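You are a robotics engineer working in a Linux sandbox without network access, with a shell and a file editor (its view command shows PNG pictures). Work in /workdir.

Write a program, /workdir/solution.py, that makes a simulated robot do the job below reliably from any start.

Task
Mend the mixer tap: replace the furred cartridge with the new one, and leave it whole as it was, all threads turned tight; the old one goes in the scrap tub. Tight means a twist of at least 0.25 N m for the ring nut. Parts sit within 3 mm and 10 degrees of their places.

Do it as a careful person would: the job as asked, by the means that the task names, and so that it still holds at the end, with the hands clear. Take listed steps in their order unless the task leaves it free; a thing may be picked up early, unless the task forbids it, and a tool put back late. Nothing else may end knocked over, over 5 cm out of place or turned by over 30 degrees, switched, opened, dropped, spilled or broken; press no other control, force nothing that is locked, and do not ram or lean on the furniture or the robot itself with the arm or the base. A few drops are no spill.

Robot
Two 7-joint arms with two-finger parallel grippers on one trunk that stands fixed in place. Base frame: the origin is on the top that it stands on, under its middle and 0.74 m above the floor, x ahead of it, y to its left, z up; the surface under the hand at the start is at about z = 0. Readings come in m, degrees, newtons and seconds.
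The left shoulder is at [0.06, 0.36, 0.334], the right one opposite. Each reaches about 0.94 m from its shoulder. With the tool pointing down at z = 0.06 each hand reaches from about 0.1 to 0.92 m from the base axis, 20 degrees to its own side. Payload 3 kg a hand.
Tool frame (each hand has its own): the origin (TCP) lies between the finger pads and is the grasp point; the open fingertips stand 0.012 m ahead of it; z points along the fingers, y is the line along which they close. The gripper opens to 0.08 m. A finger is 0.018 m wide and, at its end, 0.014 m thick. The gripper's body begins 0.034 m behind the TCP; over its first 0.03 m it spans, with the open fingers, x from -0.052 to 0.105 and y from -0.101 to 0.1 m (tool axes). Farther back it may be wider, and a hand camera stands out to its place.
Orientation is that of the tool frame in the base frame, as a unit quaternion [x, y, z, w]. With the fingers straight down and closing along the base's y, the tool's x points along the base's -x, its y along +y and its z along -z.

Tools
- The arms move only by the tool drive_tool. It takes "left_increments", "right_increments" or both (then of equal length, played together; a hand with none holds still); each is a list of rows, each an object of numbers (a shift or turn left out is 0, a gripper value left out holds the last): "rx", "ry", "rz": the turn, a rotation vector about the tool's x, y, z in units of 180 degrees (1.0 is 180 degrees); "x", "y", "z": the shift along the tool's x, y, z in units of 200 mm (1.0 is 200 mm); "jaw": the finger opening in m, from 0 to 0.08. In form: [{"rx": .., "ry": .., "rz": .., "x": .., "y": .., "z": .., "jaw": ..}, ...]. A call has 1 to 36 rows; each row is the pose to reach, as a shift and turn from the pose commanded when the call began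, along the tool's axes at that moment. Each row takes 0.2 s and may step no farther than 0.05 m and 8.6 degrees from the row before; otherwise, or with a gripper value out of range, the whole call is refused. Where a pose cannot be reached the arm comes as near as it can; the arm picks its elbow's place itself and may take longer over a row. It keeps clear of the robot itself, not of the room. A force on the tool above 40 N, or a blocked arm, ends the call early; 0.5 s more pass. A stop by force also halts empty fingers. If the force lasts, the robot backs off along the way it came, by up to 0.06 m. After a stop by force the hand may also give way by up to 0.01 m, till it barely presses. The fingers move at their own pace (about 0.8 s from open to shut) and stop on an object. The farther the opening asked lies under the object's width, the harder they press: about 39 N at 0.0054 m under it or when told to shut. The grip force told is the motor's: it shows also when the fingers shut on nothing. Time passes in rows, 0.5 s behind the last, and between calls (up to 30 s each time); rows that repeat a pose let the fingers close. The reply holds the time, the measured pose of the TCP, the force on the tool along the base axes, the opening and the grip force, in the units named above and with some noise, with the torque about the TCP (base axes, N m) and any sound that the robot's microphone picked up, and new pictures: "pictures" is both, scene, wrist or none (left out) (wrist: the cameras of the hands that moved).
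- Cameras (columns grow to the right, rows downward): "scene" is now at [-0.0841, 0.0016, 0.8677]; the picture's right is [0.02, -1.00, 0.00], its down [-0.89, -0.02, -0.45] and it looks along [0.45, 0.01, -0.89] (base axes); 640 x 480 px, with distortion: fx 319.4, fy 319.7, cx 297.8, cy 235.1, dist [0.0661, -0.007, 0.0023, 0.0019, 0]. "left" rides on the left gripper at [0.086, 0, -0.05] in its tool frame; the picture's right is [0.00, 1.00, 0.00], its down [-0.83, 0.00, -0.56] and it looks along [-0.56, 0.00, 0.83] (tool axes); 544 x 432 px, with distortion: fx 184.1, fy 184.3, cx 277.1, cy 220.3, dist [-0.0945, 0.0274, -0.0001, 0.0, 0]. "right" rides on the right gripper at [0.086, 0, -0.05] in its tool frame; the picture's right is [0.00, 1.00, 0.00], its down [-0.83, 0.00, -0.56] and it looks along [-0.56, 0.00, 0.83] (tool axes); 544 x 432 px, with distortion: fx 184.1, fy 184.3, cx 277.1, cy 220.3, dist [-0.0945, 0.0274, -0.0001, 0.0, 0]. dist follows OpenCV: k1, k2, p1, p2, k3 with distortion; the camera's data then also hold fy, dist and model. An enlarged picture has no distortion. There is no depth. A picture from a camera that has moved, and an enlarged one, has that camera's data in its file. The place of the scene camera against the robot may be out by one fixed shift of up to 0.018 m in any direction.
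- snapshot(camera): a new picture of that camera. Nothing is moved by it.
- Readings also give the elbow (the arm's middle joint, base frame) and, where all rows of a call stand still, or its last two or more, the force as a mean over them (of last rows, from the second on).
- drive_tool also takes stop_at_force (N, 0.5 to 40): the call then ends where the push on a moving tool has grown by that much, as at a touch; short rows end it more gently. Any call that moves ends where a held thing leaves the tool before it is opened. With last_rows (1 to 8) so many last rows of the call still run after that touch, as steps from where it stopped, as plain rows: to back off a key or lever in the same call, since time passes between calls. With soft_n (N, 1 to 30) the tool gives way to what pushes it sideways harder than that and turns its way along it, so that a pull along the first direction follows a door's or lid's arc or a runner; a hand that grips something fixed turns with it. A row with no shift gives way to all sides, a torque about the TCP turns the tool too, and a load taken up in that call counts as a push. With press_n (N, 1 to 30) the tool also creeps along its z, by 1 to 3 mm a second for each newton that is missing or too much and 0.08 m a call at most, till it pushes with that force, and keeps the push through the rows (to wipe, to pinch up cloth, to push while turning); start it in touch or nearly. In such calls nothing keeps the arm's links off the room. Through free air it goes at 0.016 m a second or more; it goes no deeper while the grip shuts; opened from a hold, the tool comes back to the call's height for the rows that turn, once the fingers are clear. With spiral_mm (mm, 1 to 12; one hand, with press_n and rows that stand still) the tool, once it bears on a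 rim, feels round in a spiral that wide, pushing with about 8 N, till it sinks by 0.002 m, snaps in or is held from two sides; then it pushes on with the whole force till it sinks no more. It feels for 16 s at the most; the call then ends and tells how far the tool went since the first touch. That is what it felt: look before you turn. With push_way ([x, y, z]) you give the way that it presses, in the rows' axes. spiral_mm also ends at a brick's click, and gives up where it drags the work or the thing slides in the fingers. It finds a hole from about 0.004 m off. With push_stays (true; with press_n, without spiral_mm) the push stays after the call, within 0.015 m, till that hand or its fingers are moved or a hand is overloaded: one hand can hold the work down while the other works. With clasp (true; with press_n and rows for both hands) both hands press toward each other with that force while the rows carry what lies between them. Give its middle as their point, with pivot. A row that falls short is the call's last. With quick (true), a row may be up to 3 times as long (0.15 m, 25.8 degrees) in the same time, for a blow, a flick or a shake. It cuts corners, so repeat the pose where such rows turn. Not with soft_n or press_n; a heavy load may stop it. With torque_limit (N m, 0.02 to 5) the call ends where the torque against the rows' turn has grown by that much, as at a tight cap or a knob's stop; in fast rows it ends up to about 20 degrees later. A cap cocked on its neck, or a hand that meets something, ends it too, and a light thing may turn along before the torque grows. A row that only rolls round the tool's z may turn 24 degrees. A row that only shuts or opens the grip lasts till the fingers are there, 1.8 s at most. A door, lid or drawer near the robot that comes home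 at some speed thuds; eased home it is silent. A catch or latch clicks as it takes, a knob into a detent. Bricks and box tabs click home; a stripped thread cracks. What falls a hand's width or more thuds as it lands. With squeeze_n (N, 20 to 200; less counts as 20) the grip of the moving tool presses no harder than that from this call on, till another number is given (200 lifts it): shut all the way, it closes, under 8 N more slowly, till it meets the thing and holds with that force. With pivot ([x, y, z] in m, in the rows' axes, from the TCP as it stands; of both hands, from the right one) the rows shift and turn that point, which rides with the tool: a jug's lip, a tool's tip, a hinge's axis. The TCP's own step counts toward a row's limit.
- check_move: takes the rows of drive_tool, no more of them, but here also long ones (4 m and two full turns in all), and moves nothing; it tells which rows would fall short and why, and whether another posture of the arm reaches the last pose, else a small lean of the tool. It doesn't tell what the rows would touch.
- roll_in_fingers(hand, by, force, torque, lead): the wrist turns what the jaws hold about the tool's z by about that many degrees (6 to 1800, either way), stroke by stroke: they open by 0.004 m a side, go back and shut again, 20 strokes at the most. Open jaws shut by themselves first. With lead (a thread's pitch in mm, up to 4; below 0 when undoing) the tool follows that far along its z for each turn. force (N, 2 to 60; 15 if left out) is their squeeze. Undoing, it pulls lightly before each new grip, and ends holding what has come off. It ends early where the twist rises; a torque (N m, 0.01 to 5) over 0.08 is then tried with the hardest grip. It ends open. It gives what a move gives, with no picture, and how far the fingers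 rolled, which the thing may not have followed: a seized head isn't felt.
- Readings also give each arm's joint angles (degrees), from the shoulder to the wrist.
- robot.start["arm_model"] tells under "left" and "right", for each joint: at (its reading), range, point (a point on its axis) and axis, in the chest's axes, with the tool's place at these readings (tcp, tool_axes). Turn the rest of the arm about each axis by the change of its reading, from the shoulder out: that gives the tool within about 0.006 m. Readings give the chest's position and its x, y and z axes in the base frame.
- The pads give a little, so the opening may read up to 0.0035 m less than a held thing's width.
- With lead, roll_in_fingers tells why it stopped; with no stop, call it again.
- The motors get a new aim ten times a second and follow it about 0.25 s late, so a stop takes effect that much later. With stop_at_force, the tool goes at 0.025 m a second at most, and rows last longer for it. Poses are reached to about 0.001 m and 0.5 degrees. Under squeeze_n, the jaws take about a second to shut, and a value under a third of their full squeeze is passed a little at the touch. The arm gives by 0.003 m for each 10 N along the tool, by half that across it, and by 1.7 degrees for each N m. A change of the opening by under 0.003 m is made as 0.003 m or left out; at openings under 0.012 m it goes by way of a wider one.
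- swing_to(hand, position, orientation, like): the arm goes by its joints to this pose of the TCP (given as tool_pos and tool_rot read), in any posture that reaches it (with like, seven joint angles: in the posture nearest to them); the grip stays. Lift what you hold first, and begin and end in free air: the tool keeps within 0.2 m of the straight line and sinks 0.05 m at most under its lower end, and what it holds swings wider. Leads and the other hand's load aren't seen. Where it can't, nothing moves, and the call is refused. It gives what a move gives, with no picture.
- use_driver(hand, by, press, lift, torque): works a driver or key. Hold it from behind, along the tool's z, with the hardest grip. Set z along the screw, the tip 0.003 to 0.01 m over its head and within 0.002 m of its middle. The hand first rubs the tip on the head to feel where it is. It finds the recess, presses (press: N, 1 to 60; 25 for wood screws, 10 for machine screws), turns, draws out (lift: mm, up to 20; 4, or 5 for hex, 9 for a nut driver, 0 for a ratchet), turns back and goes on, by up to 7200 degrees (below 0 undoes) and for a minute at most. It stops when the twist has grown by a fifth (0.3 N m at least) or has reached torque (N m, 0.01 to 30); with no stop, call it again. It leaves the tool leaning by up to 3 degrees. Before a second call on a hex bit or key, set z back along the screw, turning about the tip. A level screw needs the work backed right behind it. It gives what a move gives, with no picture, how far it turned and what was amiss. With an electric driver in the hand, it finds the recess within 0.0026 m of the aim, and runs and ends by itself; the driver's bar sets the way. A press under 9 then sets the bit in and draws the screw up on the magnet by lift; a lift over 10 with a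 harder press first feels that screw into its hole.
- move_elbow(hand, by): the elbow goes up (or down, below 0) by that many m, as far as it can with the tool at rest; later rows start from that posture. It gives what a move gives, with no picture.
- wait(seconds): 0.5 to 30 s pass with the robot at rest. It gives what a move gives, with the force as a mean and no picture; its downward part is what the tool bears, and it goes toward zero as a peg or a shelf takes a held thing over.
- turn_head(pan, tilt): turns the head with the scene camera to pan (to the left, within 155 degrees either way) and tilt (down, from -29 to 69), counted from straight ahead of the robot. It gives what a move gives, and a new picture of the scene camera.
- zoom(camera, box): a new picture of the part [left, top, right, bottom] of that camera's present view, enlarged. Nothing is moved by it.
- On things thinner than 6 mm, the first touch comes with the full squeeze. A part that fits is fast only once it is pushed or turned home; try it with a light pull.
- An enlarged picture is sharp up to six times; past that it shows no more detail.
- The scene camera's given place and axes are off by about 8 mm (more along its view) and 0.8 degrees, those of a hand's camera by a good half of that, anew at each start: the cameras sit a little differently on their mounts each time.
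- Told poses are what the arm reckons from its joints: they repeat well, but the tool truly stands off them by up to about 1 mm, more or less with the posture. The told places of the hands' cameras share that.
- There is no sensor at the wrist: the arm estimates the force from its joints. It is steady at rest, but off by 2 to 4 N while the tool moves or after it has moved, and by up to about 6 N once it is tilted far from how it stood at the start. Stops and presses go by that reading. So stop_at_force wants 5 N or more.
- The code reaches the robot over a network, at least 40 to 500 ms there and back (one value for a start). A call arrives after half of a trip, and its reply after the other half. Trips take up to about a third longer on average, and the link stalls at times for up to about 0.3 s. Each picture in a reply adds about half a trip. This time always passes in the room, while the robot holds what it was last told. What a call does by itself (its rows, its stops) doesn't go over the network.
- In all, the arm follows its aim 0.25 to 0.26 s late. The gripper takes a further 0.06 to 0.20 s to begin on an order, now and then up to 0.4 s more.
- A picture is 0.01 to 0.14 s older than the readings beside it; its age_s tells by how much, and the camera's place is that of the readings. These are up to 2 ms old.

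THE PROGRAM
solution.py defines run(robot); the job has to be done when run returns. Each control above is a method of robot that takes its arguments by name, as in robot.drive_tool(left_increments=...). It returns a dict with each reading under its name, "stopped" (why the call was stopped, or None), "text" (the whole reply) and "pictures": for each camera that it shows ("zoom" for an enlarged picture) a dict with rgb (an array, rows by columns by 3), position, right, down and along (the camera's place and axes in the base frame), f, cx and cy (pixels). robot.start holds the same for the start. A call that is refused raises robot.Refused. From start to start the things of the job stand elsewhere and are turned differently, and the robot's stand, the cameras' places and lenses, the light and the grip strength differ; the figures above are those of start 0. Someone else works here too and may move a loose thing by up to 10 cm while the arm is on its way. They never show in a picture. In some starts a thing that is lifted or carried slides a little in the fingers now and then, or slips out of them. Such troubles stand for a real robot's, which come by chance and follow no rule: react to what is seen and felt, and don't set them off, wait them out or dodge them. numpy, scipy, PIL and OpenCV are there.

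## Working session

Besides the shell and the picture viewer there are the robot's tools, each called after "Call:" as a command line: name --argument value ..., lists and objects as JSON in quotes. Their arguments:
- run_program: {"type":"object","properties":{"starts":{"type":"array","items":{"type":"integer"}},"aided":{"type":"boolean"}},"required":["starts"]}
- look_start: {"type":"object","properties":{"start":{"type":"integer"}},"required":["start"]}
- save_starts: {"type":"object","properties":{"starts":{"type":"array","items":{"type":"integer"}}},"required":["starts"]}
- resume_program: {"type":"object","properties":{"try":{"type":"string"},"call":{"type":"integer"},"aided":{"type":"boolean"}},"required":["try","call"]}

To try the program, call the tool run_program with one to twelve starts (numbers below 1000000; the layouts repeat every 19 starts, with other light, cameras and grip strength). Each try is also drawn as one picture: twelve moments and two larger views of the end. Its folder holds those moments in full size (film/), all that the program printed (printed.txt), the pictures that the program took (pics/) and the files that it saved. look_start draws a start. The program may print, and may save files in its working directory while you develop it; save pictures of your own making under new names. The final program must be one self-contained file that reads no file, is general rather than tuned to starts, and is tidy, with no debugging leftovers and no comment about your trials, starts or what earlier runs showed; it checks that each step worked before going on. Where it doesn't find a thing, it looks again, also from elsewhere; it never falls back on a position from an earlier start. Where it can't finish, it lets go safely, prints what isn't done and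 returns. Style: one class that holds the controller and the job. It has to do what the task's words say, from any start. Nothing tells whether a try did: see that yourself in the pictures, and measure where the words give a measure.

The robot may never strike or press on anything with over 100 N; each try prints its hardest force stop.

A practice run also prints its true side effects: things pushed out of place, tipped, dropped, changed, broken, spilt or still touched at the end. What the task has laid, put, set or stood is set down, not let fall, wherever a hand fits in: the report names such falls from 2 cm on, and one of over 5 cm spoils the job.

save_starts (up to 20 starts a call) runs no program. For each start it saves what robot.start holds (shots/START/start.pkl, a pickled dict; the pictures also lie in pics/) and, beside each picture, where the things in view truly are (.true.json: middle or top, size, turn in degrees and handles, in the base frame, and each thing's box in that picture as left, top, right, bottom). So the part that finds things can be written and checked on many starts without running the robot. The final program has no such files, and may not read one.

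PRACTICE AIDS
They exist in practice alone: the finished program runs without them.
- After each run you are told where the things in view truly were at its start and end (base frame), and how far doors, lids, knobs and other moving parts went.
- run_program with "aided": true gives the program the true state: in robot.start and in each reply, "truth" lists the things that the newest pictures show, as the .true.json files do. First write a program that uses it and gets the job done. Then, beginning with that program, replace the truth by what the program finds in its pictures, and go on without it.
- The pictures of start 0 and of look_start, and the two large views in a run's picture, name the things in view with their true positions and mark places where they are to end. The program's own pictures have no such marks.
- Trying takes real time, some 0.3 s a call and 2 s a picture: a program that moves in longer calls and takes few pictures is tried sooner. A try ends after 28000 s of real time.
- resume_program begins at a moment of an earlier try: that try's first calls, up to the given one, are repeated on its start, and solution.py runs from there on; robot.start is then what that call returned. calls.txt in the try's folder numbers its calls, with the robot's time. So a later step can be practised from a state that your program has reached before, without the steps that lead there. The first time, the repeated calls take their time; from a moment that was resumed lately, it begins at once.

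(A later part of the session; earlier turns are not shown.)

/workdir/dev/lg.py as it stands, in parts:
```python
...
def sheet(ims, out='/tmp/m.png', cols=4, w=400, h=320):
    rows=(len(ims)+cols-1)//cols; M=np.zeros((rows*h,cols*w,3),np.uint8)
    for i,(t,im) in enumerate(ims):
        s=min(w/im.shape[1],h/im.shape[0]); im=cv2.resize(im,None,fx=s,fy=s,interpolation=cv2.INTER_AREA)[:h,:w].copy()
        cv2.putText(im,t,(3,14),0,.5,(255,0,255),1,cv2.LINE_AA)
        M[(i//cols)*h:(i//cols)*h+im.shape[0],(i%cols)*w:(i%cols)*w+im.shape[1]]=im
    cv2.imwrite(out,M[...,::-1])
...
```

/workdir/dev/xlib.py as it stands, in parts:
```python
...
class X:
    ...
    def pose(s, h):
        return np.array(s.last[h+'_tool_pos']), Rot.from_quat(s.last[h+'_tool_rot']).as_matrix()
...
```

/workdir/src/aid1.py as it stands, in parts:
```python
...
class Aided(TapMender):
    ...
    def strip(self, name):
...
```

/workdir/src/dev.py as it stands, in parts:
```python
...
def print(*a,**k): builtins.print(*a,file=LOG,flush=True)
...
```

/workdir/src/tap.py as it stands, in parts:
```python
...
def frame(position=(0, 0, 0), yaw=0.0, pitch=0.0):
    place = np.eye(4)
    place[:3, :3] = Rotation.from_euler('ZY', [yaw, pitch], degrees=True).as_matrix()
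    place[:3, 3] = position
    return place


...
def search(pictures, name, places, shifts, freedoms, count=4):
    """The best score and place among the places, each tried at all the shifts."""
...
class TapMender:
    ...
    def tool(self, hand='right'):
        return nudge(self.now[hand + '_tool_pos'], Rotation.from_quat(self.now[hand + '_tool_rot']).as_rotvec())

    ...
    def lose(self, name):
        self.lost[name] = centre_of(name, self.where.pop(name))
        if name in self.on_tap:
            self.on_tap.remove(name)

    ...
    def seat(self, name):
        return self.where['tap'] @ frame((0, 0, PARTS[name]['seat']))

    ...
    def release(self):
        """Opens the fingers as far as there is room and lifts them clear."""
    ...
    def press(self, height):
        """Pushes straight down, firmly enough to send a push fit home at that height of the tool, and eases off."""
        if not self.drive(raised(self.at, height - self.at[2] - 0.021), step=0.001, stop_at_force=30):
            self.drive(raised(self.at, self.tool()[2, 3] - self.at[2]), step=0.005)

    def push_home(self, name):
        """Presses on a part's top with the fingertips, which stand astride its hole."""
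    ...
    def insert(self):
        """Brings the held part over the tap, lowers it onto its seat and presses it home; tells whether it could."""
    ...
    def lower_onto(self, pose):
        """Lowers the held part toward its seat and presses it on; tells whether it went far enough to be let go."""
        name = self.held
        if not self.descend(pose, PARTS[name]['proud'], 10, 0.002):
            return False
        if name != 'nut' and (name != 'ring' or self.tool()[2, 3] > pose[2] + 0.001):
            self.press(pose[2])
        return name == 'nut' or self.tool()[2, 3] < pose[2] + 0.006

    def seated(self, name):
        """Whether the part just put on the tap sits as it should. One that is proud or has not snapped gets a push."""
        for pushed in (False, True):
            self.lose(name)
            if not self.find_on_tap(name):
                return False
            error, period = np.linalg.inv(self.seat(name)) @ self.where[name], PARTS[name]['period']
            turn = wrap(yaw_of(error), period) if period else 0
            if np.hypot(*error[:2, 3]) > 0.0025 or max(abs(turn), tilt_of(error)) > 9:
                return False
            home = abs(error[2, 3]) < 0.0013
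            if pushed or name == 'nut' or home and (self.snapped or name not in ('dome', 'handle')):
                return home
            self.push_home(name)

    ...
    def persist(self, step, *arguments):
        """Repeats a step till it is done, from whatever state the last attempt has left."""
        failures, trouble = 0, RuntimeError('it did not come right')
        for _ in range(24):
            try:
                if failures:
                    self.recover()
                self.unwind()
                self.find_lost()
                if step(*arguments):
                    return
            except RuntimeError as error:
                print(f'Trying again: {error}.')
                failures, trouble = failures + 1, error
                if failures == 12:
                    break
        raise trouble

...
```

```bash
cd /workdir; awk '{d=$2-t; t=$2; if($1>=590 && $1<=604 || $1>=626) printf "%s %.1f %s\n",$1,d,$4}' runs/057_start403/calls.txt | tr '\n' ';'; echo; grep -ah -B1 -A1 "passed its limit" runs/05[0-8]*/log.txt runs/04[0-9]*/log.txt 2>/dev/null | grep -a -E "passed its|pressed" | cut -c1-220 | head -70
```

```text
590 1.6 drive_tool;591 1.1 drive_tool;592 0.2 snapshot;593 0.3 check_move;594 5.1 drive_tool;595 1.1 drive_tool;596 0.2 zoom;597 1.3 drive_tool;598 2.0 drive_tool;599 4.9 drive_tool;600 1.4 drive_tool;601 1.7 drive_tool;602 0.2 check_move;603 1.5 drive_tool;604 1.1 drive_tool;626 1.1 drive_tool;627 0.2 snapshot;628 0.3 check_move;629 4.6 drive_tool;630 1.0 drive_tool;631 0.2 zoom;632 1.4 drive_tool;633 3.7 drive_tool;634 3.2 drive_tool;635 1.5 drive_tool;636 1.9 drive_tool;637 0.2 check_move;638 1.0 drive_tool;639 1.1 drive_tool;640 0.2 zoom;641 0.2 check_move;642 3.3 drive_tool;643 1.0 drive_tool;644 0.2 zoom;645 2.6 drive_tool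;
 760.7 #422       drive_tool stopped in row 14 : the force on the tool passed its limit at 40 N (the readings are from after the stop); the commanded pose is now the measured one z 0.1529 F [1.3, -0.6, 2.1] w 0.0236
 760.7 #422   pressed by 0.3 of 0.3 [1.3, -0.6, 2.1]
1270.8 #705       drive_tool heard: snap | stopped in row 15 : the force on the tool passed its limit at 41 N (the readings are from after the stop); the commanded pose is now the measured one z 0.1756 F [-0.8, 2.4, -0.8
1270.8 #705   pressed by 1.0 of 0.6 [-0.8, 2.4, -0.8]
 976.6 #626       drive_tool heard: snap | stopped in row 14 : the force on the tool passed its limit at 40 N (the readings are from after the stop); the commanded pose is now the measured one z 0.1399 F [-0.6, -3.1, 1.4
 976.6 #626   pressed by 4.8 of 1.9 [-0.6, -3.1, 1.4]
 882.6 #593       drive_tool stopped in row 16 : the force on the tool passed its limit at 40 N (the readings are from after the stop); the commanded pose is now the measured one z 0.1796 F [0.0, -2.9, 3.1] w 0.0151
 882.6 #593   pressed by 1.7 of 2.2 [0.0, -2.9, 3.1]
 446.7 #263       drive_tool stopped in row 7 : the force on the tool passed its limit at 42 N (the readings are from after the stop); the commanded pose is now the measured one z 0.0624 F [-1.4, -1.6, -0.1] w 0.0238
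 268.3 #176       drive_tool stopped in row 1 : the force on the tool passed its limit at 40 N (the readings are from after the stop); the commanded pose is now the measured one z 0.0142 F [-0.2, 0.5, 0.9] w 0.0232
 796.7 #544       drive_tool stopped in row 15 : the force on the tool passed its limit at 48 N (the readings are from after the stop); the commanded pose is now the measured one z 0.1783 F [3.1, -1.0, -0.1] w 0.015
 796.7 #544   pressed by 3.1 of 2.5 [3.1, -1.0, -0.1]
 896.0 #563       drive_tool stopped in row 1 : the force on the tool passed its limit at 40 N (the readings are from after the stop); the commanded pose is now the measured one z 0.0199 F [-2.0, -0.5, -2.1] w 0.046
 875.8 #584       drive_tool heard: snap | stopped in row 14 : the force on the tool passed its limit at 40 N (the readings are from after the stop); the commanded pose is now the measured one z 0.14 F [-1.2, -0.4, 0.9] 
 875.8 #584   pressed by 4.3 of 1.0 [-1.2, -0.4, 0.9]
1603.5 #1069       drive_tool stopped in row 15 : the force on the tool passed its limit at 40 N (the readings are from after the stop); the commanded pose is now the measured one z 0.1797 F [0.8, -1.0, 5.2] w 0.0147
1603.5 #1069   pressed by 1.6 of 1.7 [0.8, -1.0, 5.2]
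1193.5 #752       drive_tool stopped in row 14 : the force on the tool passed its limit at 40 N (the readings are from after the stop); the commanded pose is now the measured one z 0.1403 F [-1.0, 1.3, 2.6] w 0.055
1193.5 #752   pressed by 3.0 of 0.2 [-1.0, 1.3, 2.6]
1281.1 #814       drive_tool stopped in row 2 : the force on the tool passed its limit at 40 N (the readings are from after the stop); the commanded pose is now the measured one z 0.0201 F [-0.3, 2.0, 0.2] w 0.0461
```

```bash
cd /workdir; cat > solution.py <<'E'
def run(robot):
    print(robot.start.get('text'))
    print(robot.wait(seconds=0.5)['text'])
E
```

```text
(no output)
```

Call:
resume_program --try "057_start403" --call 599

```text
start 403: the program ran to its end; ended at 948 s after 1 calls; force stops 1, the hardest at 80 N; side effects: mx adapter is still touched; picture: runs/059_start403/film.png
truly, at the start (base frame, m): new cartridge middle [0.173, -0.158, 0.04], turned 153.0 degrees; dome cover middle [0.305, 0.05, 0.135], turned -90.0 degrees; mixer handle middle [0.268, 0.05, 0.174], turned -90.0 degrees; scrap tub top [0.318, -0.135, 0.004], turned -79.0 degrees; leaflet middle [0.516, -0.035, 0.133], turned -89.0 degrees; scrap tub middle [0.318, -0.135, 0.02], turned -79.0 degrees
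truly, at the end (base frame, m): new cartridge middle [0.303, 0.05, 0.134], turned -90.0 degrees; hot stop ring middle [0.305, 0.05, 0.158], turned -90.0 degrees; stem adapter middle [0.305, 0.05, 0.171], turned -89.0 degrees; ring nut middle [0.305, 0.05, 0.134], turned -101.0 degrees; dome cover middle [0.305, 0.05, 0.135], turned -92.0 degrees; mixer handle middle [0.337, -0.354, 0.018], turned -60.0 degrees; furred cartridge middle [0.319, -0.14, 0.044], turned -50.0 degrees; scrap tub top [0.318, -0.135, 0.004], turned -79.0 degrees; leaflet middle [0.516, -0.035, 0.133], turned -89.0 degrees; scrap tub middle [0.318, -0.135, 0.02], turned -79.0 degrees
time_s: 946.6
left_tool_pos: [0.3595, 0.8593, 0.4794]
left_tool_rot: [-0.498, 0.867, 0.0, 0.001]
left_wrist_force: [1.1, 0.9, -2.0]
left_moment: [-0.12, 0.07, -0.19]
left_gripper_width: 0.0801
left_grasp_force: 0.2
left_joint angles: [-23.5, 4.8, -37.4, 92.1, 3.0, 84.1, -1.4]
left_elbow: [0.1239, 0.442, 0.6431]
right_tool_pos: [0.3037, 0.05, 0.18]
right_tool_rot: [-0.006, 1.0, 0.001, 0.001]
right_wrist_force: [1.2, -2.0, -0.3]
right_moment: [-0.05, -0.01, 0.32]
right_gripper_width: 0.0147
right_grasp_force: 35.6
right_joint angles: [74.3, 2.2, -15.0, 141.4, 0.9, 36.4, 58.0]
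right_elbow: [0.1049, -0.277, 0.647]
right joints allow a turn about the tool's z of: [60.0, -260.0]
chest position: [0.0, -0.0002, 0.334]
chest axes: [[1.0, 0.0, 0.0], [0.0, 1.0, 0.0], [0.0, 0.0, 1.0]]
head pan, tilt: [-3.2, 65.9]
stops so far: 1, the hardest at 80 N
stopped in row 21 (right hand): the force on the tool changed by as much as was asked; the commanded pose now lies on the row's line, as far along as the tool got
time_s: 947.7
left_tool_pos: [0.3595, 0.8593, 0.4794]
left_tool_rot: [-0.498, 0.867, 0.0, 0.001]
left_wrist_force: [1.1, 0.9, -1.9]
left_mean force: [1.17, 0.91, -1.97]
left_moment: [-0.13, 0.06, -0.2]
left_gripper_width: 0.0801
left_grasp_force: 0.1
left_joint angles: [-23.5, 4.8, -37.4, 92.1, 3.0, 84.1, -1.4]
left_elbow: [0.1239, 0.442, 0.6431]
right_tool_pos: [0.3037, 0.05, 0.18]
right_tool_rot: [-0.006, 1.0, 0.001, 0.001]
right_wrist_force: [0.8, -2.0, -0.9]
right_mean force: [0.86, -2.02, -0.75]
right_moment: [-0.06, 0.0, 0.32]
right_gripper_width: 0.0147
right_grasp_force: 35.4
right_joint angles: [74.3, 2.2, -15.0, 141.4, 0.9, 36.4, 58.0]
right_elbow: [0.1049, -0.277, 0.647]
chest position: [0.0, -0.0002, 0.334]
chest axes: [[1.0, 0.0, 0.0], [0.0, 1.0, 0.0], [0.0, 0.0, 1.0]]
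head pan, tilt: [-3.2, 65.9]
stops so far: 1, the hardest at 80 N
```

```bash
cd /workdir; cp src/tap_v5.py solution.py
```

```text
(no output)
```

```bash
cd /workdir; awk '{d=$2-t; t=$2; if($1>=500 && $1<=578 ) printf "%s %.1f %s;",$1,d,substr($4,1,2)}' runs/057_start403/calls.txt; echo; grep -rah -B3 "limit at 71 N" runs/*/printed.txt | cut -c1-260 | head; cat > solution.py <<'E'
def run(robot):
    print('\n'.join(l for l in robot.start['text'].split('\n') if not l.startswith(('left', 'chest', 'head'))))
E
```

```text
500 0.2 zo;501 1.7 dr;502 1.0 dr;503 0.2 sn;504 0.4 ch;505 7.6 dr;506 2.0 mo;507 0.8 dr;508 1.1 dr;509 0.2 zo;510 1.3 dr;511 7.3 dr;512 3.4 dr;513 1.2 dr;514 1.9 dr;515 0.2 ch;516 1.2 dr;517 1.0 mo;518 0.9 dr;519 1.1 dr;520 0.2 zo;521 0.2 ch;522 3.3 dr;523 1.1 mo;524 0.8 dr;525 1.1 dr;526 0.2 zo;527 0.5 ch;528 3.2 dr;529 1.2 mo;530 0.9 dr;531 1.0 dr;532 5.0 sw;533 0.2 ch;534 5.7 dr;535 1.1 dr;536 0.1 zo;537 1.6 ch;538 4.7 dr;539 1.2 dr;540 0.2 zo;541 1.1 dr;542 1.1 dr;543 1.0 dr;544 2.3 dr;545 1.5 dr;546 0.1 zo;547 1.7 dr;548 1.0 dr;549 0.2 sn;550 0.4 ch;551 5.8 dr;552 1.1 dr;553 0.1 zo;554 1.3 dr;555 1.1 dr;556 1.1 dr;557 1.0 dr;558 3.9 dr;559 1.4 dr;560 1.7 dr;561 0.2 ch;562 1.7 dr;563 1.0 dr;564 0.2 zo;565 0.3 ch;566 3.2 dr;567 1.1 dr;568 0.1 zo;569 0.5 ch;570 3.3 dr;571 2.1 mo;572 0.8 dr;573 1.1 dr;574 1.3 sw;575 0.1 ch;576 5.3 dr;577 1.1 dr;578 0.1 zo;
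       ['right hand out of reach, approached as far as the arm can: row 7 (row 7: joint 7 at its end (1 is at the shoulder); short by 0.0 m and 6.0 degrees)']
   T ring nut [0.307, 0.199, 0.208] [0.049, 0.049, 0.014] yaw 45.0 tilt 0 [0.201, 0.216]
[move] t=240.2 p=[0.2179, -0.0294, 0.0455] yaw=-43.4 z=[ 0.0018  0.01   -0.9999] F=[0.4, -0.6, 2.2] M=[0.23, -0.1, -0.15] w=0.0484 g=38.1 
       ['stops so far: 1, the hardest at 71 N', 'stopped in row 8 (right hand): the force on the tool passed its limit at 71 N (the readings are from after the stop); the commanded pose is now the measured one']
```

Call:
resume_program --try "057_start403" --call 512

```text
start 403: the program ran to its end; ended at 824 s after 0 calls; force stops 1, the hardest at 80 N; side effects: mx dome is still touched; mx cartridge is still touched; picture: runs/060_start403/film.png
truly, at the start (base frame, m): new cartridge middle [0.173, -0.158, 0.04], turned 153.0 degrees; dome cover middle [0.305, 0.05, 0.135], turned -90.0 degrees; mixer handle middle [0.268, 0.05, 0.174], turned -90.0 degrees; scrap tub top [0.318, -0.135, 0.004], turned -79.0 degrees; leaflet middle [0.516, -0.035, 0.133], turned -89.0 degrees; scrap tub middle [0.318, -0.135, 0.02], turned -79.0 degrees
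truly, at the end (base frame, m): new cartridge middle [0.303, 0.05, 0.135], turned -90.0 degrees; hot stop ring middle [0.474, -0.365, 0.005], turned 0.0 degrees; stem adapter middle [0.414, -0.411, 0.008], turned -90.0 degrees; dome cover middle [0.305, 0.05, 0.135], turned -92.0 degrees; mixer handle middle [0.337, -0.354, 0.018], turned -60.0 degrees; furred cartridge middle [0.319, -0.14, 0.044], turned -50.0 degrees; scrap tub top [0.318, -0.135, 0.004], turned -79.0 degrees; scrap tub middle [0.318, -0.135, 0.02], turned -79.0 degrees; leaflet middle [0.516, -0.035, 0.133], turned -89.0 degrees
time_s: 823.6
right_tool_pos: [0.3043, 0.0499, 0.1396]
right_tool_rot: [0.122, 0.993, 0.001, 0.001]
right_wrist_force: [1.8, -0.7, -1.9]
right_moment: [-0.14, 0.04, 0.13]
right_gripper_width: 0.0542
right_grasp_force: 34.8
right_joint angles: [125.5, 18.5, -63.4, 140.6, 30.0, 34.5, 51.9]
right_elbow: [0.0409, -0.207, 0.622]
right joints allow a turn about the tool's z of: [80.0, -280.0]
heard: snap
stops so far: 1, the hardest at 80 N
stopped in row 14 (right hand): the force on the tool passed its limit at 80 N (the readings are from after the stop); the commanded pose is now the measured one
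```

```bash
cd /workdir; cp src/tap_v5.py solution.py
```

```text
(no output)
```

```bash
cd /workdir; python - <<'E'
import glob,re,collections
rows=[]
for f in sorted(glob.glob('runs/*/log.txt')):
    run=f.split('/')[1]
    if int(run[:3])<30: continue
    step=None; prev=''; ph=False
    for l in open(f,errors='ignore'):
        m=re.search(r'STEP (\w+) ?(.*)',l)
        if m: step=m.group(2).strip() if m.group(1)=='put_on' else None; ph=False
        if 'PUSH HOME' in l: ph=True
        if 'descend' in l and step: dprev=prev
        m=re.search(r'pressed by (\S+) of (\S+)',l)
        if m and step:
            lim=re.search(r'limit at (\d+)',prev); z=re.search(r' z (\S+)',prev)
            rows.append((step,ph,run,float(m.group(1)),float(m.group(2)),'snap' in prev,int(lim.group(1)) if lim else 0,z and z.group(1),'snap' in dprev)); ph=False
        prev=l
for name in ('dome','handle','adapter','new cartridge','ring'):
    for ph in (False,True):
        R=[r for r in rows if r[0]==name and r[1]==ph]
        if not R: continue
        import numpy as np
        over=np.array([r[3]-r[4] for r in R]); of=np.array([r[4] for r in R])
        print(name,'push_home' if ph else 'held',len(R),'snap in press',sum(r[5] for r in R),'snap in descend',sum(r[8] for r in R),'limit',[r[6] for r in R if r[6]],'proud',np.percentile(of,[0,10,50,90,100]).round(1),'beyond',np.percentile(over,[0,10,50,90,100]).round(1))
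print([r[2:] for r in rows if r[0]=='dome' and r[1]])
E
```

```text
dome held 63 snap in press 61 snap in descend 1 limit [40, 40, 40] proud [0.2 0.9 1.3 1.8 2.2] beyond [-0.8  0.3  3.   3.8  4.1]
dome push_home 1 snap in press 1 snap in descend 0 limit [] proud [3. 3. 3. 3. 3.] beyond [-0.2 -0.2 -0.2 -0.2 -0.2]
handle held 56 snap in press 55 snap in descend 0 limit [41] proud [-2.6  0.6  1.2  1.6  2. ] beyond [-0.6 -0.4  0.   0.4 14.4]
handle push_home 1 snap in press 1 snap in descend 0 limit [] proud [3.1 3.1 3.1 3.1 3.1] beyond [0.5 0.5 0.5 0.5 0.5]
adapter held 57 snap in press 0 snap in descend 0 limit [40, 48, 40] proud [0.2 2.1 6.6 8.1 9.4] beyond [-9.3 -0.6 -0.1  0.3  0.8]
new cartridge held 68 snap in press 0 snap in descend 0 limit [40] proud [-0.8 -0.3  0.2  0.6  1. ] beyond [-1.6 -0.4  0.2  1.   2.8]
[('042_start213', 2.8, 3.0, True, 0, '0.1642', False)]
```

```bash
cd /workdir; cat > /tmp/exp.py <<'E'

class X(TapMender):
    def ask(self, c, **k):
        r=super().ask(c, **k)
        print(c, {a:b for a,b in k.items() if 'incr' not in a}, 'z %.4f'%self.now['right_tool_pos'][2], self.now['right_wrist_force'], self.now['right_gripper_width'], [l[:90] for l in r['text'].split('\n') if l.startswith(('heard','stop','hardest'))])
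        return r
def run(robot):
    a=X(robot); name='dome'
    a.where['tap']=frame((0.3045,0.0501,0)); a.on_tap=['new cartridge','nut']
    a.held=name; a.held_width=.0548; a.grasp=np.linalg.inv(a.tool())@a.seat(name)@frame((0,0,.001))
    print(a.at)
    if VARIANT=='base': a.press(0.1428)
    a.on_tap.append(name); a.release()
    if VARIANT=='tips': a.push_home(name)
    print(a.snapped)
E
(cat src/tap.py /tmp/exp.py; echo "VARIANT='tips'") > solution.py
```

```text
(no output)
```

Call:
resume_program --try "057_start403" --call 511

```text
start 403: the program ran to its end; ended at 832 s after 6 calls; force stops 0; side effects: none; picture: runs/061_start403/film.png
truly, at the start (base frame, m): new cartridge middle [0.173, -0.158, 0.04], turned 153.0 degrees; dome cover middle [0.305, 0.05, 0.135], turned -90.0 degrees; mixer handle middle [0.268, 0.05, 0.174], turned -90.0 degrees; scrap tub top [0.318, -0.135, 0.004], turned -79.0 degrees; leaflet middle [0.516, -0.035, 0.133], turned -89.0 degrees; scrap tub middle [0.318, -0.135, 0.02], turned -79.0 degrees
truly, at the end (base frame, m): new cartridge middle [0.303, 0.05, 0.135], turned -90.0 degrees; hot stop ring middle [0.474, -0.365, 0.005], turned 0.0 degrees; stem adapter middle [0.414, -0.411, 0.008], turned -90.0 degrees; ring nut middle [0.305, 0.05, 0.134], turned -101.0 degrees; dome cover middle [0.305, 0.05, 0.135], turned -90.0 degrees; mixer handle middle [0.337, -0.354, 0.018], turned -60.0 degrees; furred cartridge middle [0.319, -0.14, 0.044], turned -50.0 degrees; scrap tub top [0.318, -0.135, 0.004], turned -79.0 degrees; leaflet middle [0.516, -0.035, 0.133], turned -89.0 degrees; scrap tub middle [0.318, -0.135, 0.02], turned -79.0 degrees
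[  0.3041       0.0504       0.1441     -14.2501597    0.04265308]
drive_tool {} z 0.1441 [1.0, -1.3, -3.2] 0.0784 []
drive_tool {} z 0.1933 [-0.3, 0.4, -2.2] 0.0784 []
drive_tool {} z 0.1951 [1.2, -0.7, -0.4] 0.0339 []
drive_tool {'stop_at_force': 12} z 0.1667 [1.6, -0.9, -0.5] 0.0339 []
drive_tool {'stop_at_force': 30} z 0.1642 [0.9, -2.0, 2.9] 0.0343 ['heard: snap', 'stopped in row 14 (right hand): the force on the tool changed by as much as was asked; the']
drive_tool {} z 0.1944 [3.3, -0.7, -1.0] 0.0339 []
True
```

```bash
cd /workdir; cp src/tap_v5.py solution.py
```

```text
(no output)
```

```bash
cd /workdir; (cat src/tap.py /tmp/exp.py; echo "VARIANT='base'") > solution.py
```

```text
(no output)
```

Call:
resume_program --try "057_start403" --call 511

```text
start 403: the program ran to its end; ended at 827 s after 3 calls; force stops 0; side effects: none; picture: runs/062_start403/film.png
truly, at the start (base frame, m): new cartridge middle [0.173, -0.158, 0.04], turned 153.0 degrees; dome cover middle [0.305, 0.05, 0.135], turned -90.0 degrees; mixer handle middle [0.268, 0.05, 0.174], turned -90.0 degrees; scrap tub top [0.318, -0.135, 0.004], turned -79.0 degrees; leaflet middle [0.516, -0.035, 0.133], turned -89.0 degrees; scrap tub middle [0.318, -0.135, 0.02], turned -79.0 degrees
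truly, at the end (base frame, m): new cartridge middle [0.303, 0.05, 0.135], turned -90.0 degrees; hot stop ring middle [0.474, -0.365, 0.005], turned 0.0 degrees; stem adapter middle [0.414, -0.411, 0.008], turned -90.0 degrees; ring nut middle [0.305, 0.05, 0.134], turned -101.0 degrees; dome cover middle [0.305, 0.05, 0.135], turned -92.0 degrees; mixer handle middle [0.337, -0.354, 0.018], turned -60.0 degrees; furred cartridge middle [0.319, -0.14, 0.044], turned -50.0 degrees; scrap tub top [0.318, -0.135, 0.004], turned -79.0 degrees; leaflet middle [0.516, -0.035, 0.133], turned -89.0 degrees; scrap tub middle [0.318, -0.135, 0.02], turned -79.0 degrees
[  0.3041       0.0504       0.1441     -14.2501597    0.04265308]
drive_tool {'stop_at_force': 30} z 0.1412 [1.0, -1.0, -0.9] 0.0542 ['heard: snap', 'stopped in row 12 (right hand): the force on the tool changed by as much as was asked; the']
drive_tool {} z 0.1412 [1.0, -0.6, -1.4] 0.0791 []
drive_tool {} z 0.1905 [3.1, 0.0, -1.6] 0.0791 []
True
```

```bash
cd /workdir; cp src/tap_v5.py solution.py
```

```text
(no output)
```

```bash
cd /workdir; python - <<'E'
import glob,re,collections
G=[]
for f in sorted(glob.glob('runs/*/log.txt')):
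    run=f.split('/')[1]
    if int(run[:3])<30: continue
    L=open(f,errors='ignore').read().split('\n'); step=None
    g=re.findall(r'grip (\d+\.\d)','\n'.join(L))
    if g: G.append(float(g[0]))
    for i,l in enumerate(L):
        m=re.search(r'STEP (\w+) ?(.*)',l)
        if m: step=m.group(2).strip() if m.group(1)=='put_on' else None
        m=re.search(r'pressed by (\S+) of (\S+)',l)
        if m and step and step!='dome' and abs(float(m.group(1))-float(m.group(2)))>1.7:
            print(run,step,g[:1]); print('\n'.join('     '+x[:190] for x in L[i-3:i+4]))
print(sorted(G))
E
```

```text
039_start201 adapter ['37.8']
     1302.2 #716       drive_tool stopped in row 7 : force z 0.1913 F [0.1, 1.9, 0.1] w 0.0146
     1302.2 #716   descend True over 9.4 side [ 0.5 -0. ] [ 0.3516  0.1002  0.1819  0.7204 -3.7169]
     1306.2 #717       drive_tool stopped in row 15 : force z 0.1912 F [1.0, 4.6, 1.7] w 0.0146
     1306.2 #717   pressed by 0.1 of 9.4 [1.0, 4.6, 1.7]
     1307.9 #718       drive_tool heard: thud z 0.1912 F [0.7, 5.3, 0.0] w 0.0384
     1319.8 #727   on tap? adapter NOT SEEN q 0.28 {'name': 'stem adapter', 'centre': [0.295, 0.169, 0.008], 'size': [0.015, 0.015, 0.016], 'yaw': 28.0, 'tilt': 90, 'foot_top_z': [0.0, 0.015]}
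     1319.8 #727   NOT SEATED adapter 
040_start213 new cartridge ['38.3']
      543.4 #346   hold new cartridge q 0.64 seen-grasp [-0.4 -0.2 -0. ] pitch 0.1  err [ 0.3  0.3 -0.9] yaw -2 tilt 0
      554.3 #351   descend True over -0.8 side [0.3 0.4] [ 0.3047  0.0494  0.1553 63.906  -0.2995]
      558.2 #352       drive_tool stopped in row 16 : force z 0.1525 F [-0.6, 1.0, 1.4] w 0.0236
      558.2 #352   pressed by 2.0 of -0.8 [-0.6, 1.0, 1.4]
      570.2 #362   on tap? new cartridge q 0.72 at [0.3047 0.0493 0.0951] yaw 1.4 tilt 0.0 | err [ 0.4  0.3 -0.4] yaw -1 tilt 0
      570.2 #362   SEATED new cartridge [-0.2 -0.5 -0.2]
      570.2 #362 STEP put_on nut
048_start324 new cartridge ['36.8']
      456.6 #287   hold new cartridge q 0.76 seen-grasp [-1.   0.   0.6] pitch 1.1  err [-0.5 -0.3  0.2] yaw -0 tilt 0
      467.3 #292   descend True over 0.3 side [ 0.4 -0.1] [  0.3545   0.0499   0.154  -14.8092   0.3407]
      470.9 #293       drive_tool stopped in row 15 : force z 0.1521 F [0.6, 0.9, 0.7] w 0.0235
      470.9 #293   pressed by 2.2 of 0.3 [0.6, 0.9, 0.7]
      482.2 #303   on tap? new cartridge q 0.71 at [0.3546 0.0499 0.0955] yaw -0.2 tilt 0.0 | err [-0.7 -0.1 -0. ] yaw -0 tilt 0
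      482.2 #303   SEATED new cartridge [ 0.2 -0.1  0.2]
      482.2 #303 STEP put_on nut
048_start325 handle ['41.8']
      904.2 #571   SLID 0.6 [-0.1  0.   0.2] [-0.  -0.3 -0.4]
      907.2 #575   hold handle q 0.70 seen-grasp [ 0.  -0.2  0.2] pitch 0.4  err [ 0.1 -0.   0.1] yaw -0 tilt 0
      914.8 #579   descend True over -2.6 side [0.2 0.3] [0.2545 0.1998 0.176  0.5391 0.1059]
      920.1 #581   pressed by 11.8 of -2.6 [-1.9, -2.6, 1.7]
      930.8 #591   on tap? handle q 0.74 at [0.2543 0.2    0.1571] yaw 2.0 tilt 0.0 | err [-0.2  0.7  0.1] yaw -1 tilt 0
      930.8 #591   PUSH HOME handle False
      940.9 #594       drive_tool heard: snap | stopped in row 20 : force z 0.1985 F [-1.5, 0.3, 1.0] w 0.0026
050_start240 new cartridge ['36.4']
      519.4 #301   hold new cartridge q 0.73 seen-grasp [-0.9 -0.1  0.5] pitch 0.9  err [ 0.2 -0.5  0.8] yaw 0 tilt 0
      527.4 #303   descend True over 0.2 side [ 0.5 -0.1] [ 0.3057  0.1498  0.1544 40.7089  0.1396]
      531.2 #304       drive_tool stopped in row 15 : force z 0.1525 F [0.8, 0.5, 0.5] w 0.0237
      531.2 #304   pressed by 2.1 of 0.2 [0.8, 0.5, 0.5]
      544.6 #314   on tap? new cartridge q 0.72 at [0.3051 0.1493 0.0952] yaw -1.0 tilt 0.0 | err [ 0.8 -0.7 -0.3] yaw -1 tilt 0
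      544.6 #314   SEATED new cartridge [-0.4 -0.4 -0.1]
      544.6 #314 STEP put_on nut
[27.7, 29.1, 29.2, 29.4, 30.0, 30.7, 30.9, 31.5, 31.7, 32.0, 32.3, 32.5, 33.2, 33.3, 33.3, 33.4, 33.7, 33.8, 33.9, 33.9, 34.0, 34.0, 34.3, 34.3, 34.3, 34.5, 34.5, 34.6, 34.9, 35.0, 35.1, 35.2, 35.2, 35.5, 35.7, 35.7, 35.7, 35.8, 35.8, 35.9, 35.9, 35.9, 36.1, 36.4, 36.8, 37.0, 37.7, 37.8, 38.0, 38.1, 38.2, 38.3, 38.6, 38.7, 38.7, 38.7, 38.8, 38.9, 39.0, 39.1, 39.4, 39.8, 41.0, 41.8, 42.1, 43.3, 43.7]
```

```bash
cd /workdir; python - <<'E'
p='src/tap.py'; s=open(p).read()
def rep(a,b):
    global s
    assert s.count(a)==1,(s.count(a),a)
    s=s.replace(a,b)
rep('''        if name != 'nut' and (name != 'ring' or self.tool()[2, 3] > pose[2] + 0.001):
            self.press(pose[2])
        return name == 'nut' or self.tool()[2, 3] < pose[2] + 0.006
''','''        if name in ('nut', 'dome'):  # a pressed dome slides up the fingers, and the palm then strikes the stem
            return True
        if name != 'ring' or self.tool()[2, 3] > pose[2] + 0.001:
            self.press(pose[2])
        return self.tool()[2, 3] < pose[2] + 0.006
''')
rep('''        for pushed in (False, True):
            self.lose(name)
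''','''        for pushes in range(3):
            self.lose(name)
''')
rep('''            if pushed or name == 'nut' or home and''','''            if pushes == 2 or name == 'nut' or home and''')
open(p,'w').write(s)
E
cat > dev/ps.py <<'E'
"""ps.py RUN_startS FROM TO [step]: contact sheet of a try's own pictures"""
import sys,glob,os,cv2
sys.path.insert(0,'/workdir/dev')
from lg import sheet
a,b=int(sys.argv[2]),int(sys.argv[3]); F=sorted(glob.glob(f'/workdir/runs/{sys.argv[1]}/pics/*.png'),key=lambda f:int(os.path.basename(f).split('_')[0]))
F=[f for f in F if a<=int(os.path.basename(f).split('_')[0])<=b][::int(sys.argv[4]) if len(sys.argv)>4 else 1]
print(len(F)); sheet([(os.path.basename(f)[:-4],cv2.imread(f)[...,::-1].copy()) for f in F[:30]],cols=6,w=260,h=208)
E
ls runs/057_start404/pics/*.png | wc -l; ls runs/057_start404/pics/*.png | sed 's/.*\///; s/_/ /' | sort -n | tail -2; grep -n wait runs/057_start404/calls.txt runs/057_start400/calls.txt;  cat dev/lg.py | head -30
```

```text
214
1213 zoom.png
1217 zoom.png
runs/057_start404/calls.txt:329:329 451.5 s wait
runs/057_start404/calls.txt:451:451 605.5 s wait
runs/057_start404/calls.txt:528:528 702.7 s wait
runs/057_start404/calls.txt:705:705 937.0 s wait
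runs/057_start404/calls.txt:743:743 977.8 s wait
runs/057_start400/calls.txt:76:76 91.5 s wait
runs/057_start400/calls.txt:202:202 623.0 s wait
import pickle, sys, cv2, numpy as np
def load(run):
    import glob
    L=pickle.load(open(glob.glob(f'/workdir/runs/{run}*/log.pkl')[0],'rb'))
    return L
def rgb(l): return cv2.imdecode(np.frombuffer(l['pic']['png'],np.uint8),1)
def sheet(ims, out='/tmp/m.png', cols=4, w=400, h=320):
    rows=(len(ims)+cols-1)//cols; M=np.zeros((rows*h,cols*w,3),np.uint8)
    for i,(t,im) in enumerate(ims):
        s=min(w/im.shape[1],h/im.shape[0]); im=cv2.resize(im,None,fx=s,fy=s,interpolation=cv2.INTER_AREA)[:h,:w].copy()
        cv2.putText(im,t,(3,14),0,.5,(255,0,255),1,cv2.LINE_AA)
        M[(i//cols)*h:(i//cols)*h+im.shape[0],(i%cols)*w:(i%cols)*w+im.shape[1]]=im
    cv2.imwrite(out,M[...,::-1])
if __name__=='__main__':
    L=load(sys.argv[1]); keys=sys.argv[2].split(',')
    ims=[(f"{i} {l['tag']}",rgb(l)) for i,l in enumerate(L) if any(k in l['tag'] for k in keys)]
    sheet(ims[:20],cols=int(sys.argv[3]) if len(sys.argv)>3 else 4)
```

```bash
cd /workdir; python dev/ps.py 057_start404 325 800 3; cp /tmp/m.png /tmp/m404.png; python dev/ps.py 057_start400 75 330 3;  cp /tmp/m.png /tmp/m400.png
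```

```text
34
22
```

View /tmp/m404.png

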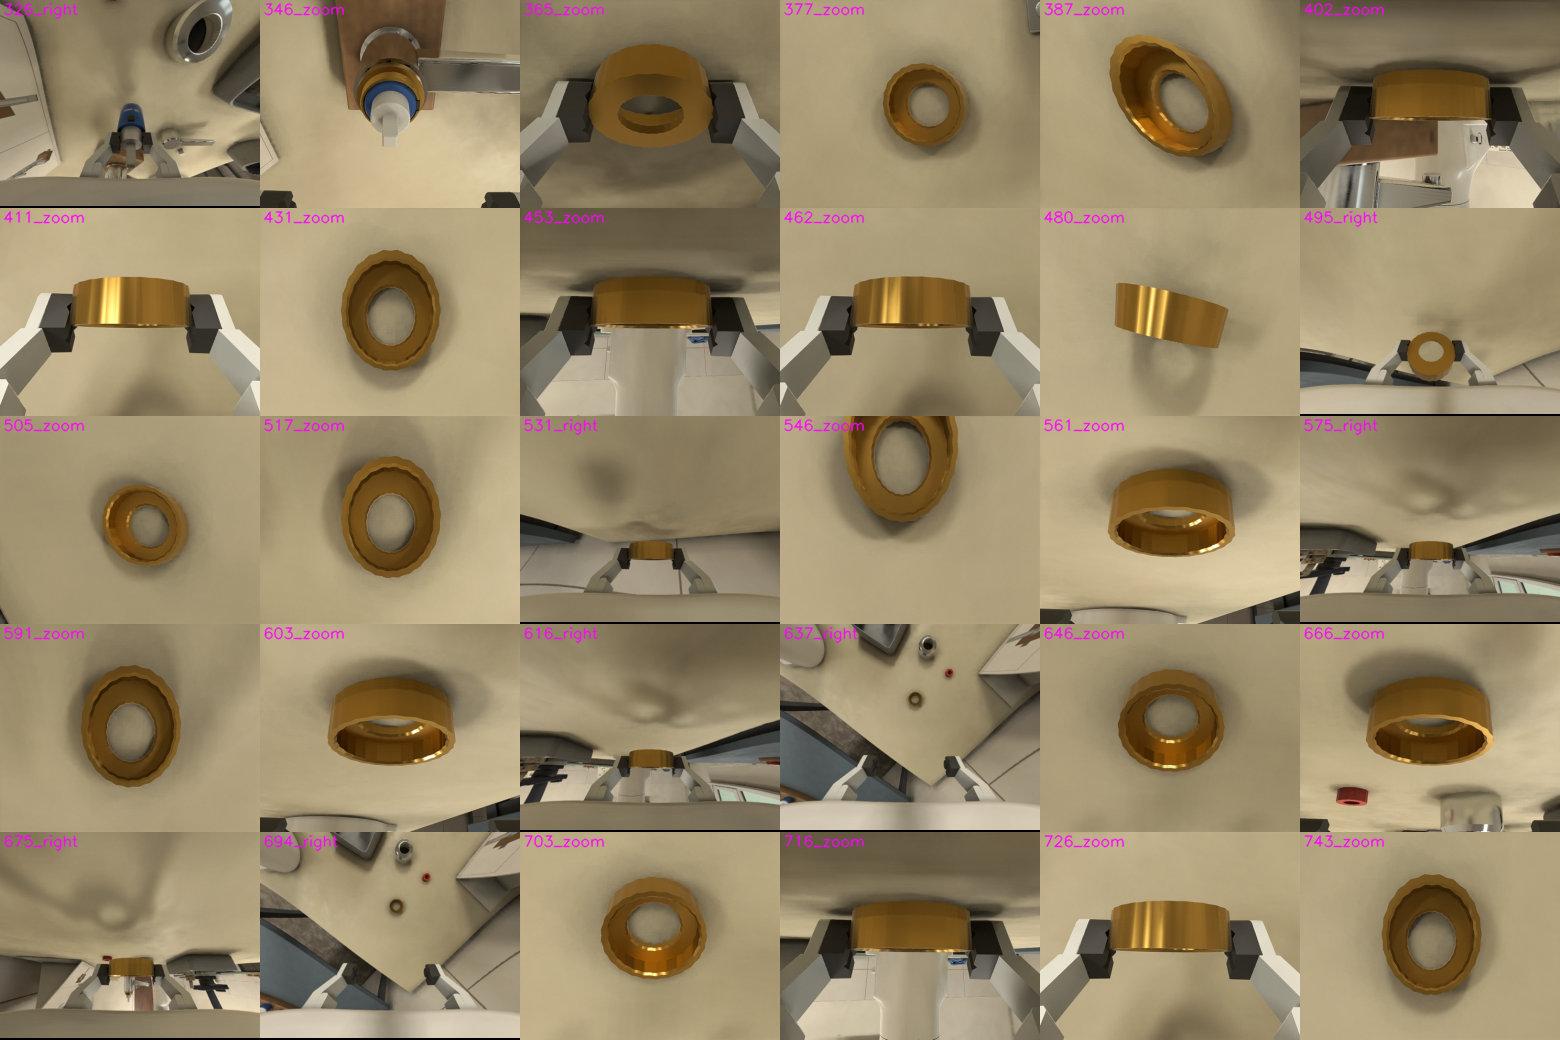

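View /tmp/m400.png

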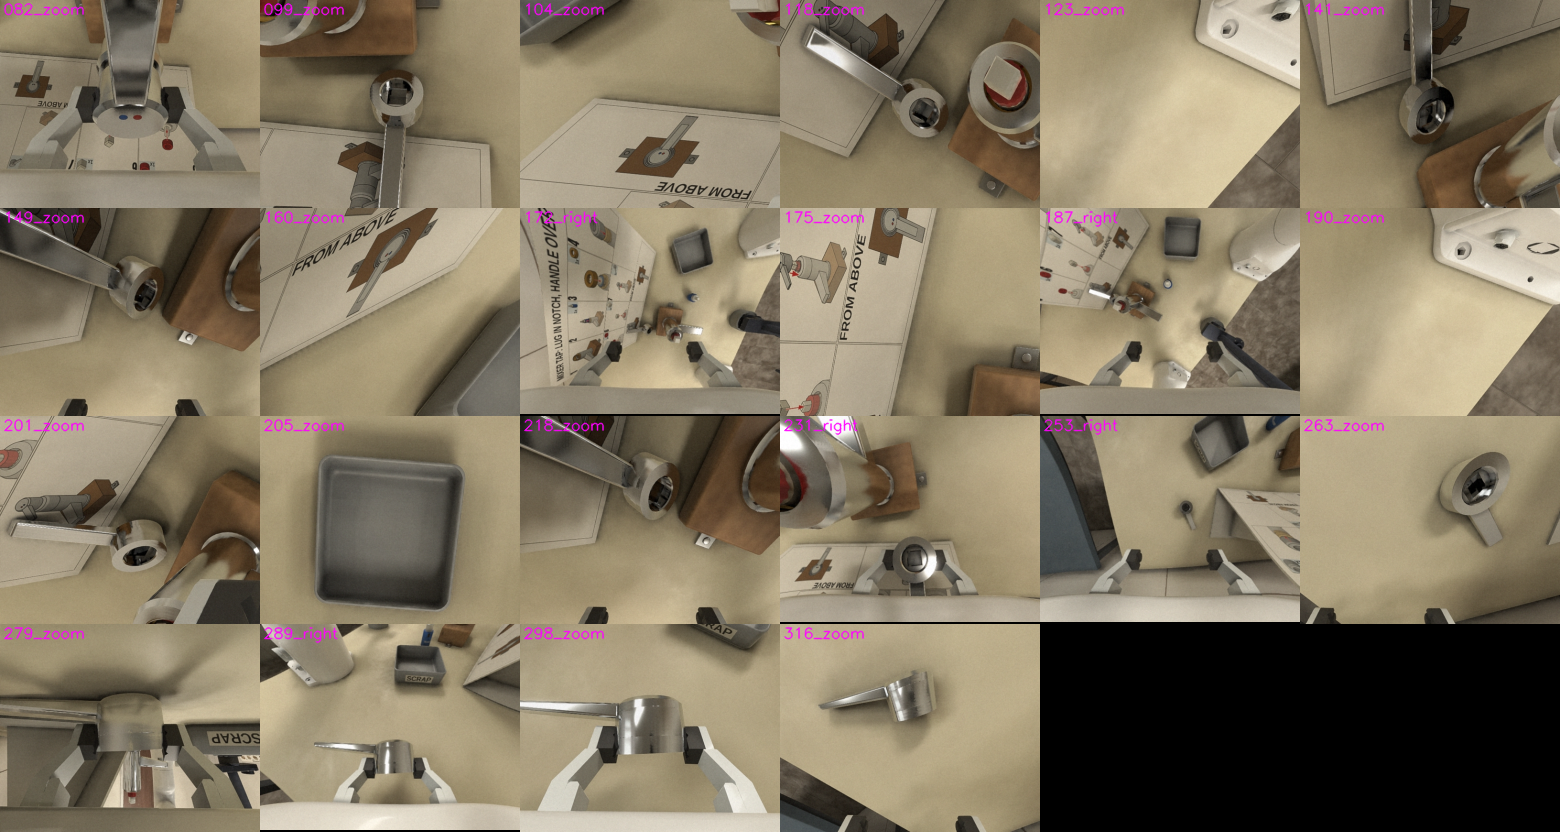

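```bash
cd /workdir; python - <<'E'
p='src/tap.py'; s=open(p).read()
def rep(a,b):
    global s
    assert s.count(a)==1,(s.count(a),a)
    s=s.replace(a,b)
rep("for _ in range(24):\n            try:","for _ in range(36):\n            try:")
rep("if failures == 12:","if failures == 18:")
open(p,'w').write(s)
E
diff src/tap_v5.py src/tap.py; cp src/tap.py src/tap_v6.py; cp src/tap.py solution.py; awk 'length>125' solution.py
```

```text
1510c1510,1512
<         if name != 'nut' and (name != 'ring' or self.tool()[2, 3] > pose[2] + 0.001):
---
>         if name in ('nut', 'dome'):  # a pressed dome slides up the fingers, and the palm then strikes the stem
>             return True
>         if name != 'ring' or self.tool()[2, 3] > pose[2] + 0.001:
1512c1514
<         return name == 'nut' or self.tool()[2, 3] < pose[2] + 0.006
---
>         return self.tool()[2, 3] < pose[2] + 0.006
1516c1518
<         for pushed in (False, True):
---
>         for pushes in range(3):
1525c1527
<             if pushed or name == 'nut' or home and (self.snapped or name not in ('dome', 'handle')):
---
>             if pushes == 2 or name == 'nut' or home and (self.snapped or name not in ('dome', 'handle')):
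1661c1663
<         for _ in range(24):
---
>         for _ in range(36):
1672c1674
<                 if failures == 12:
---
>                 if failures == 18:
```

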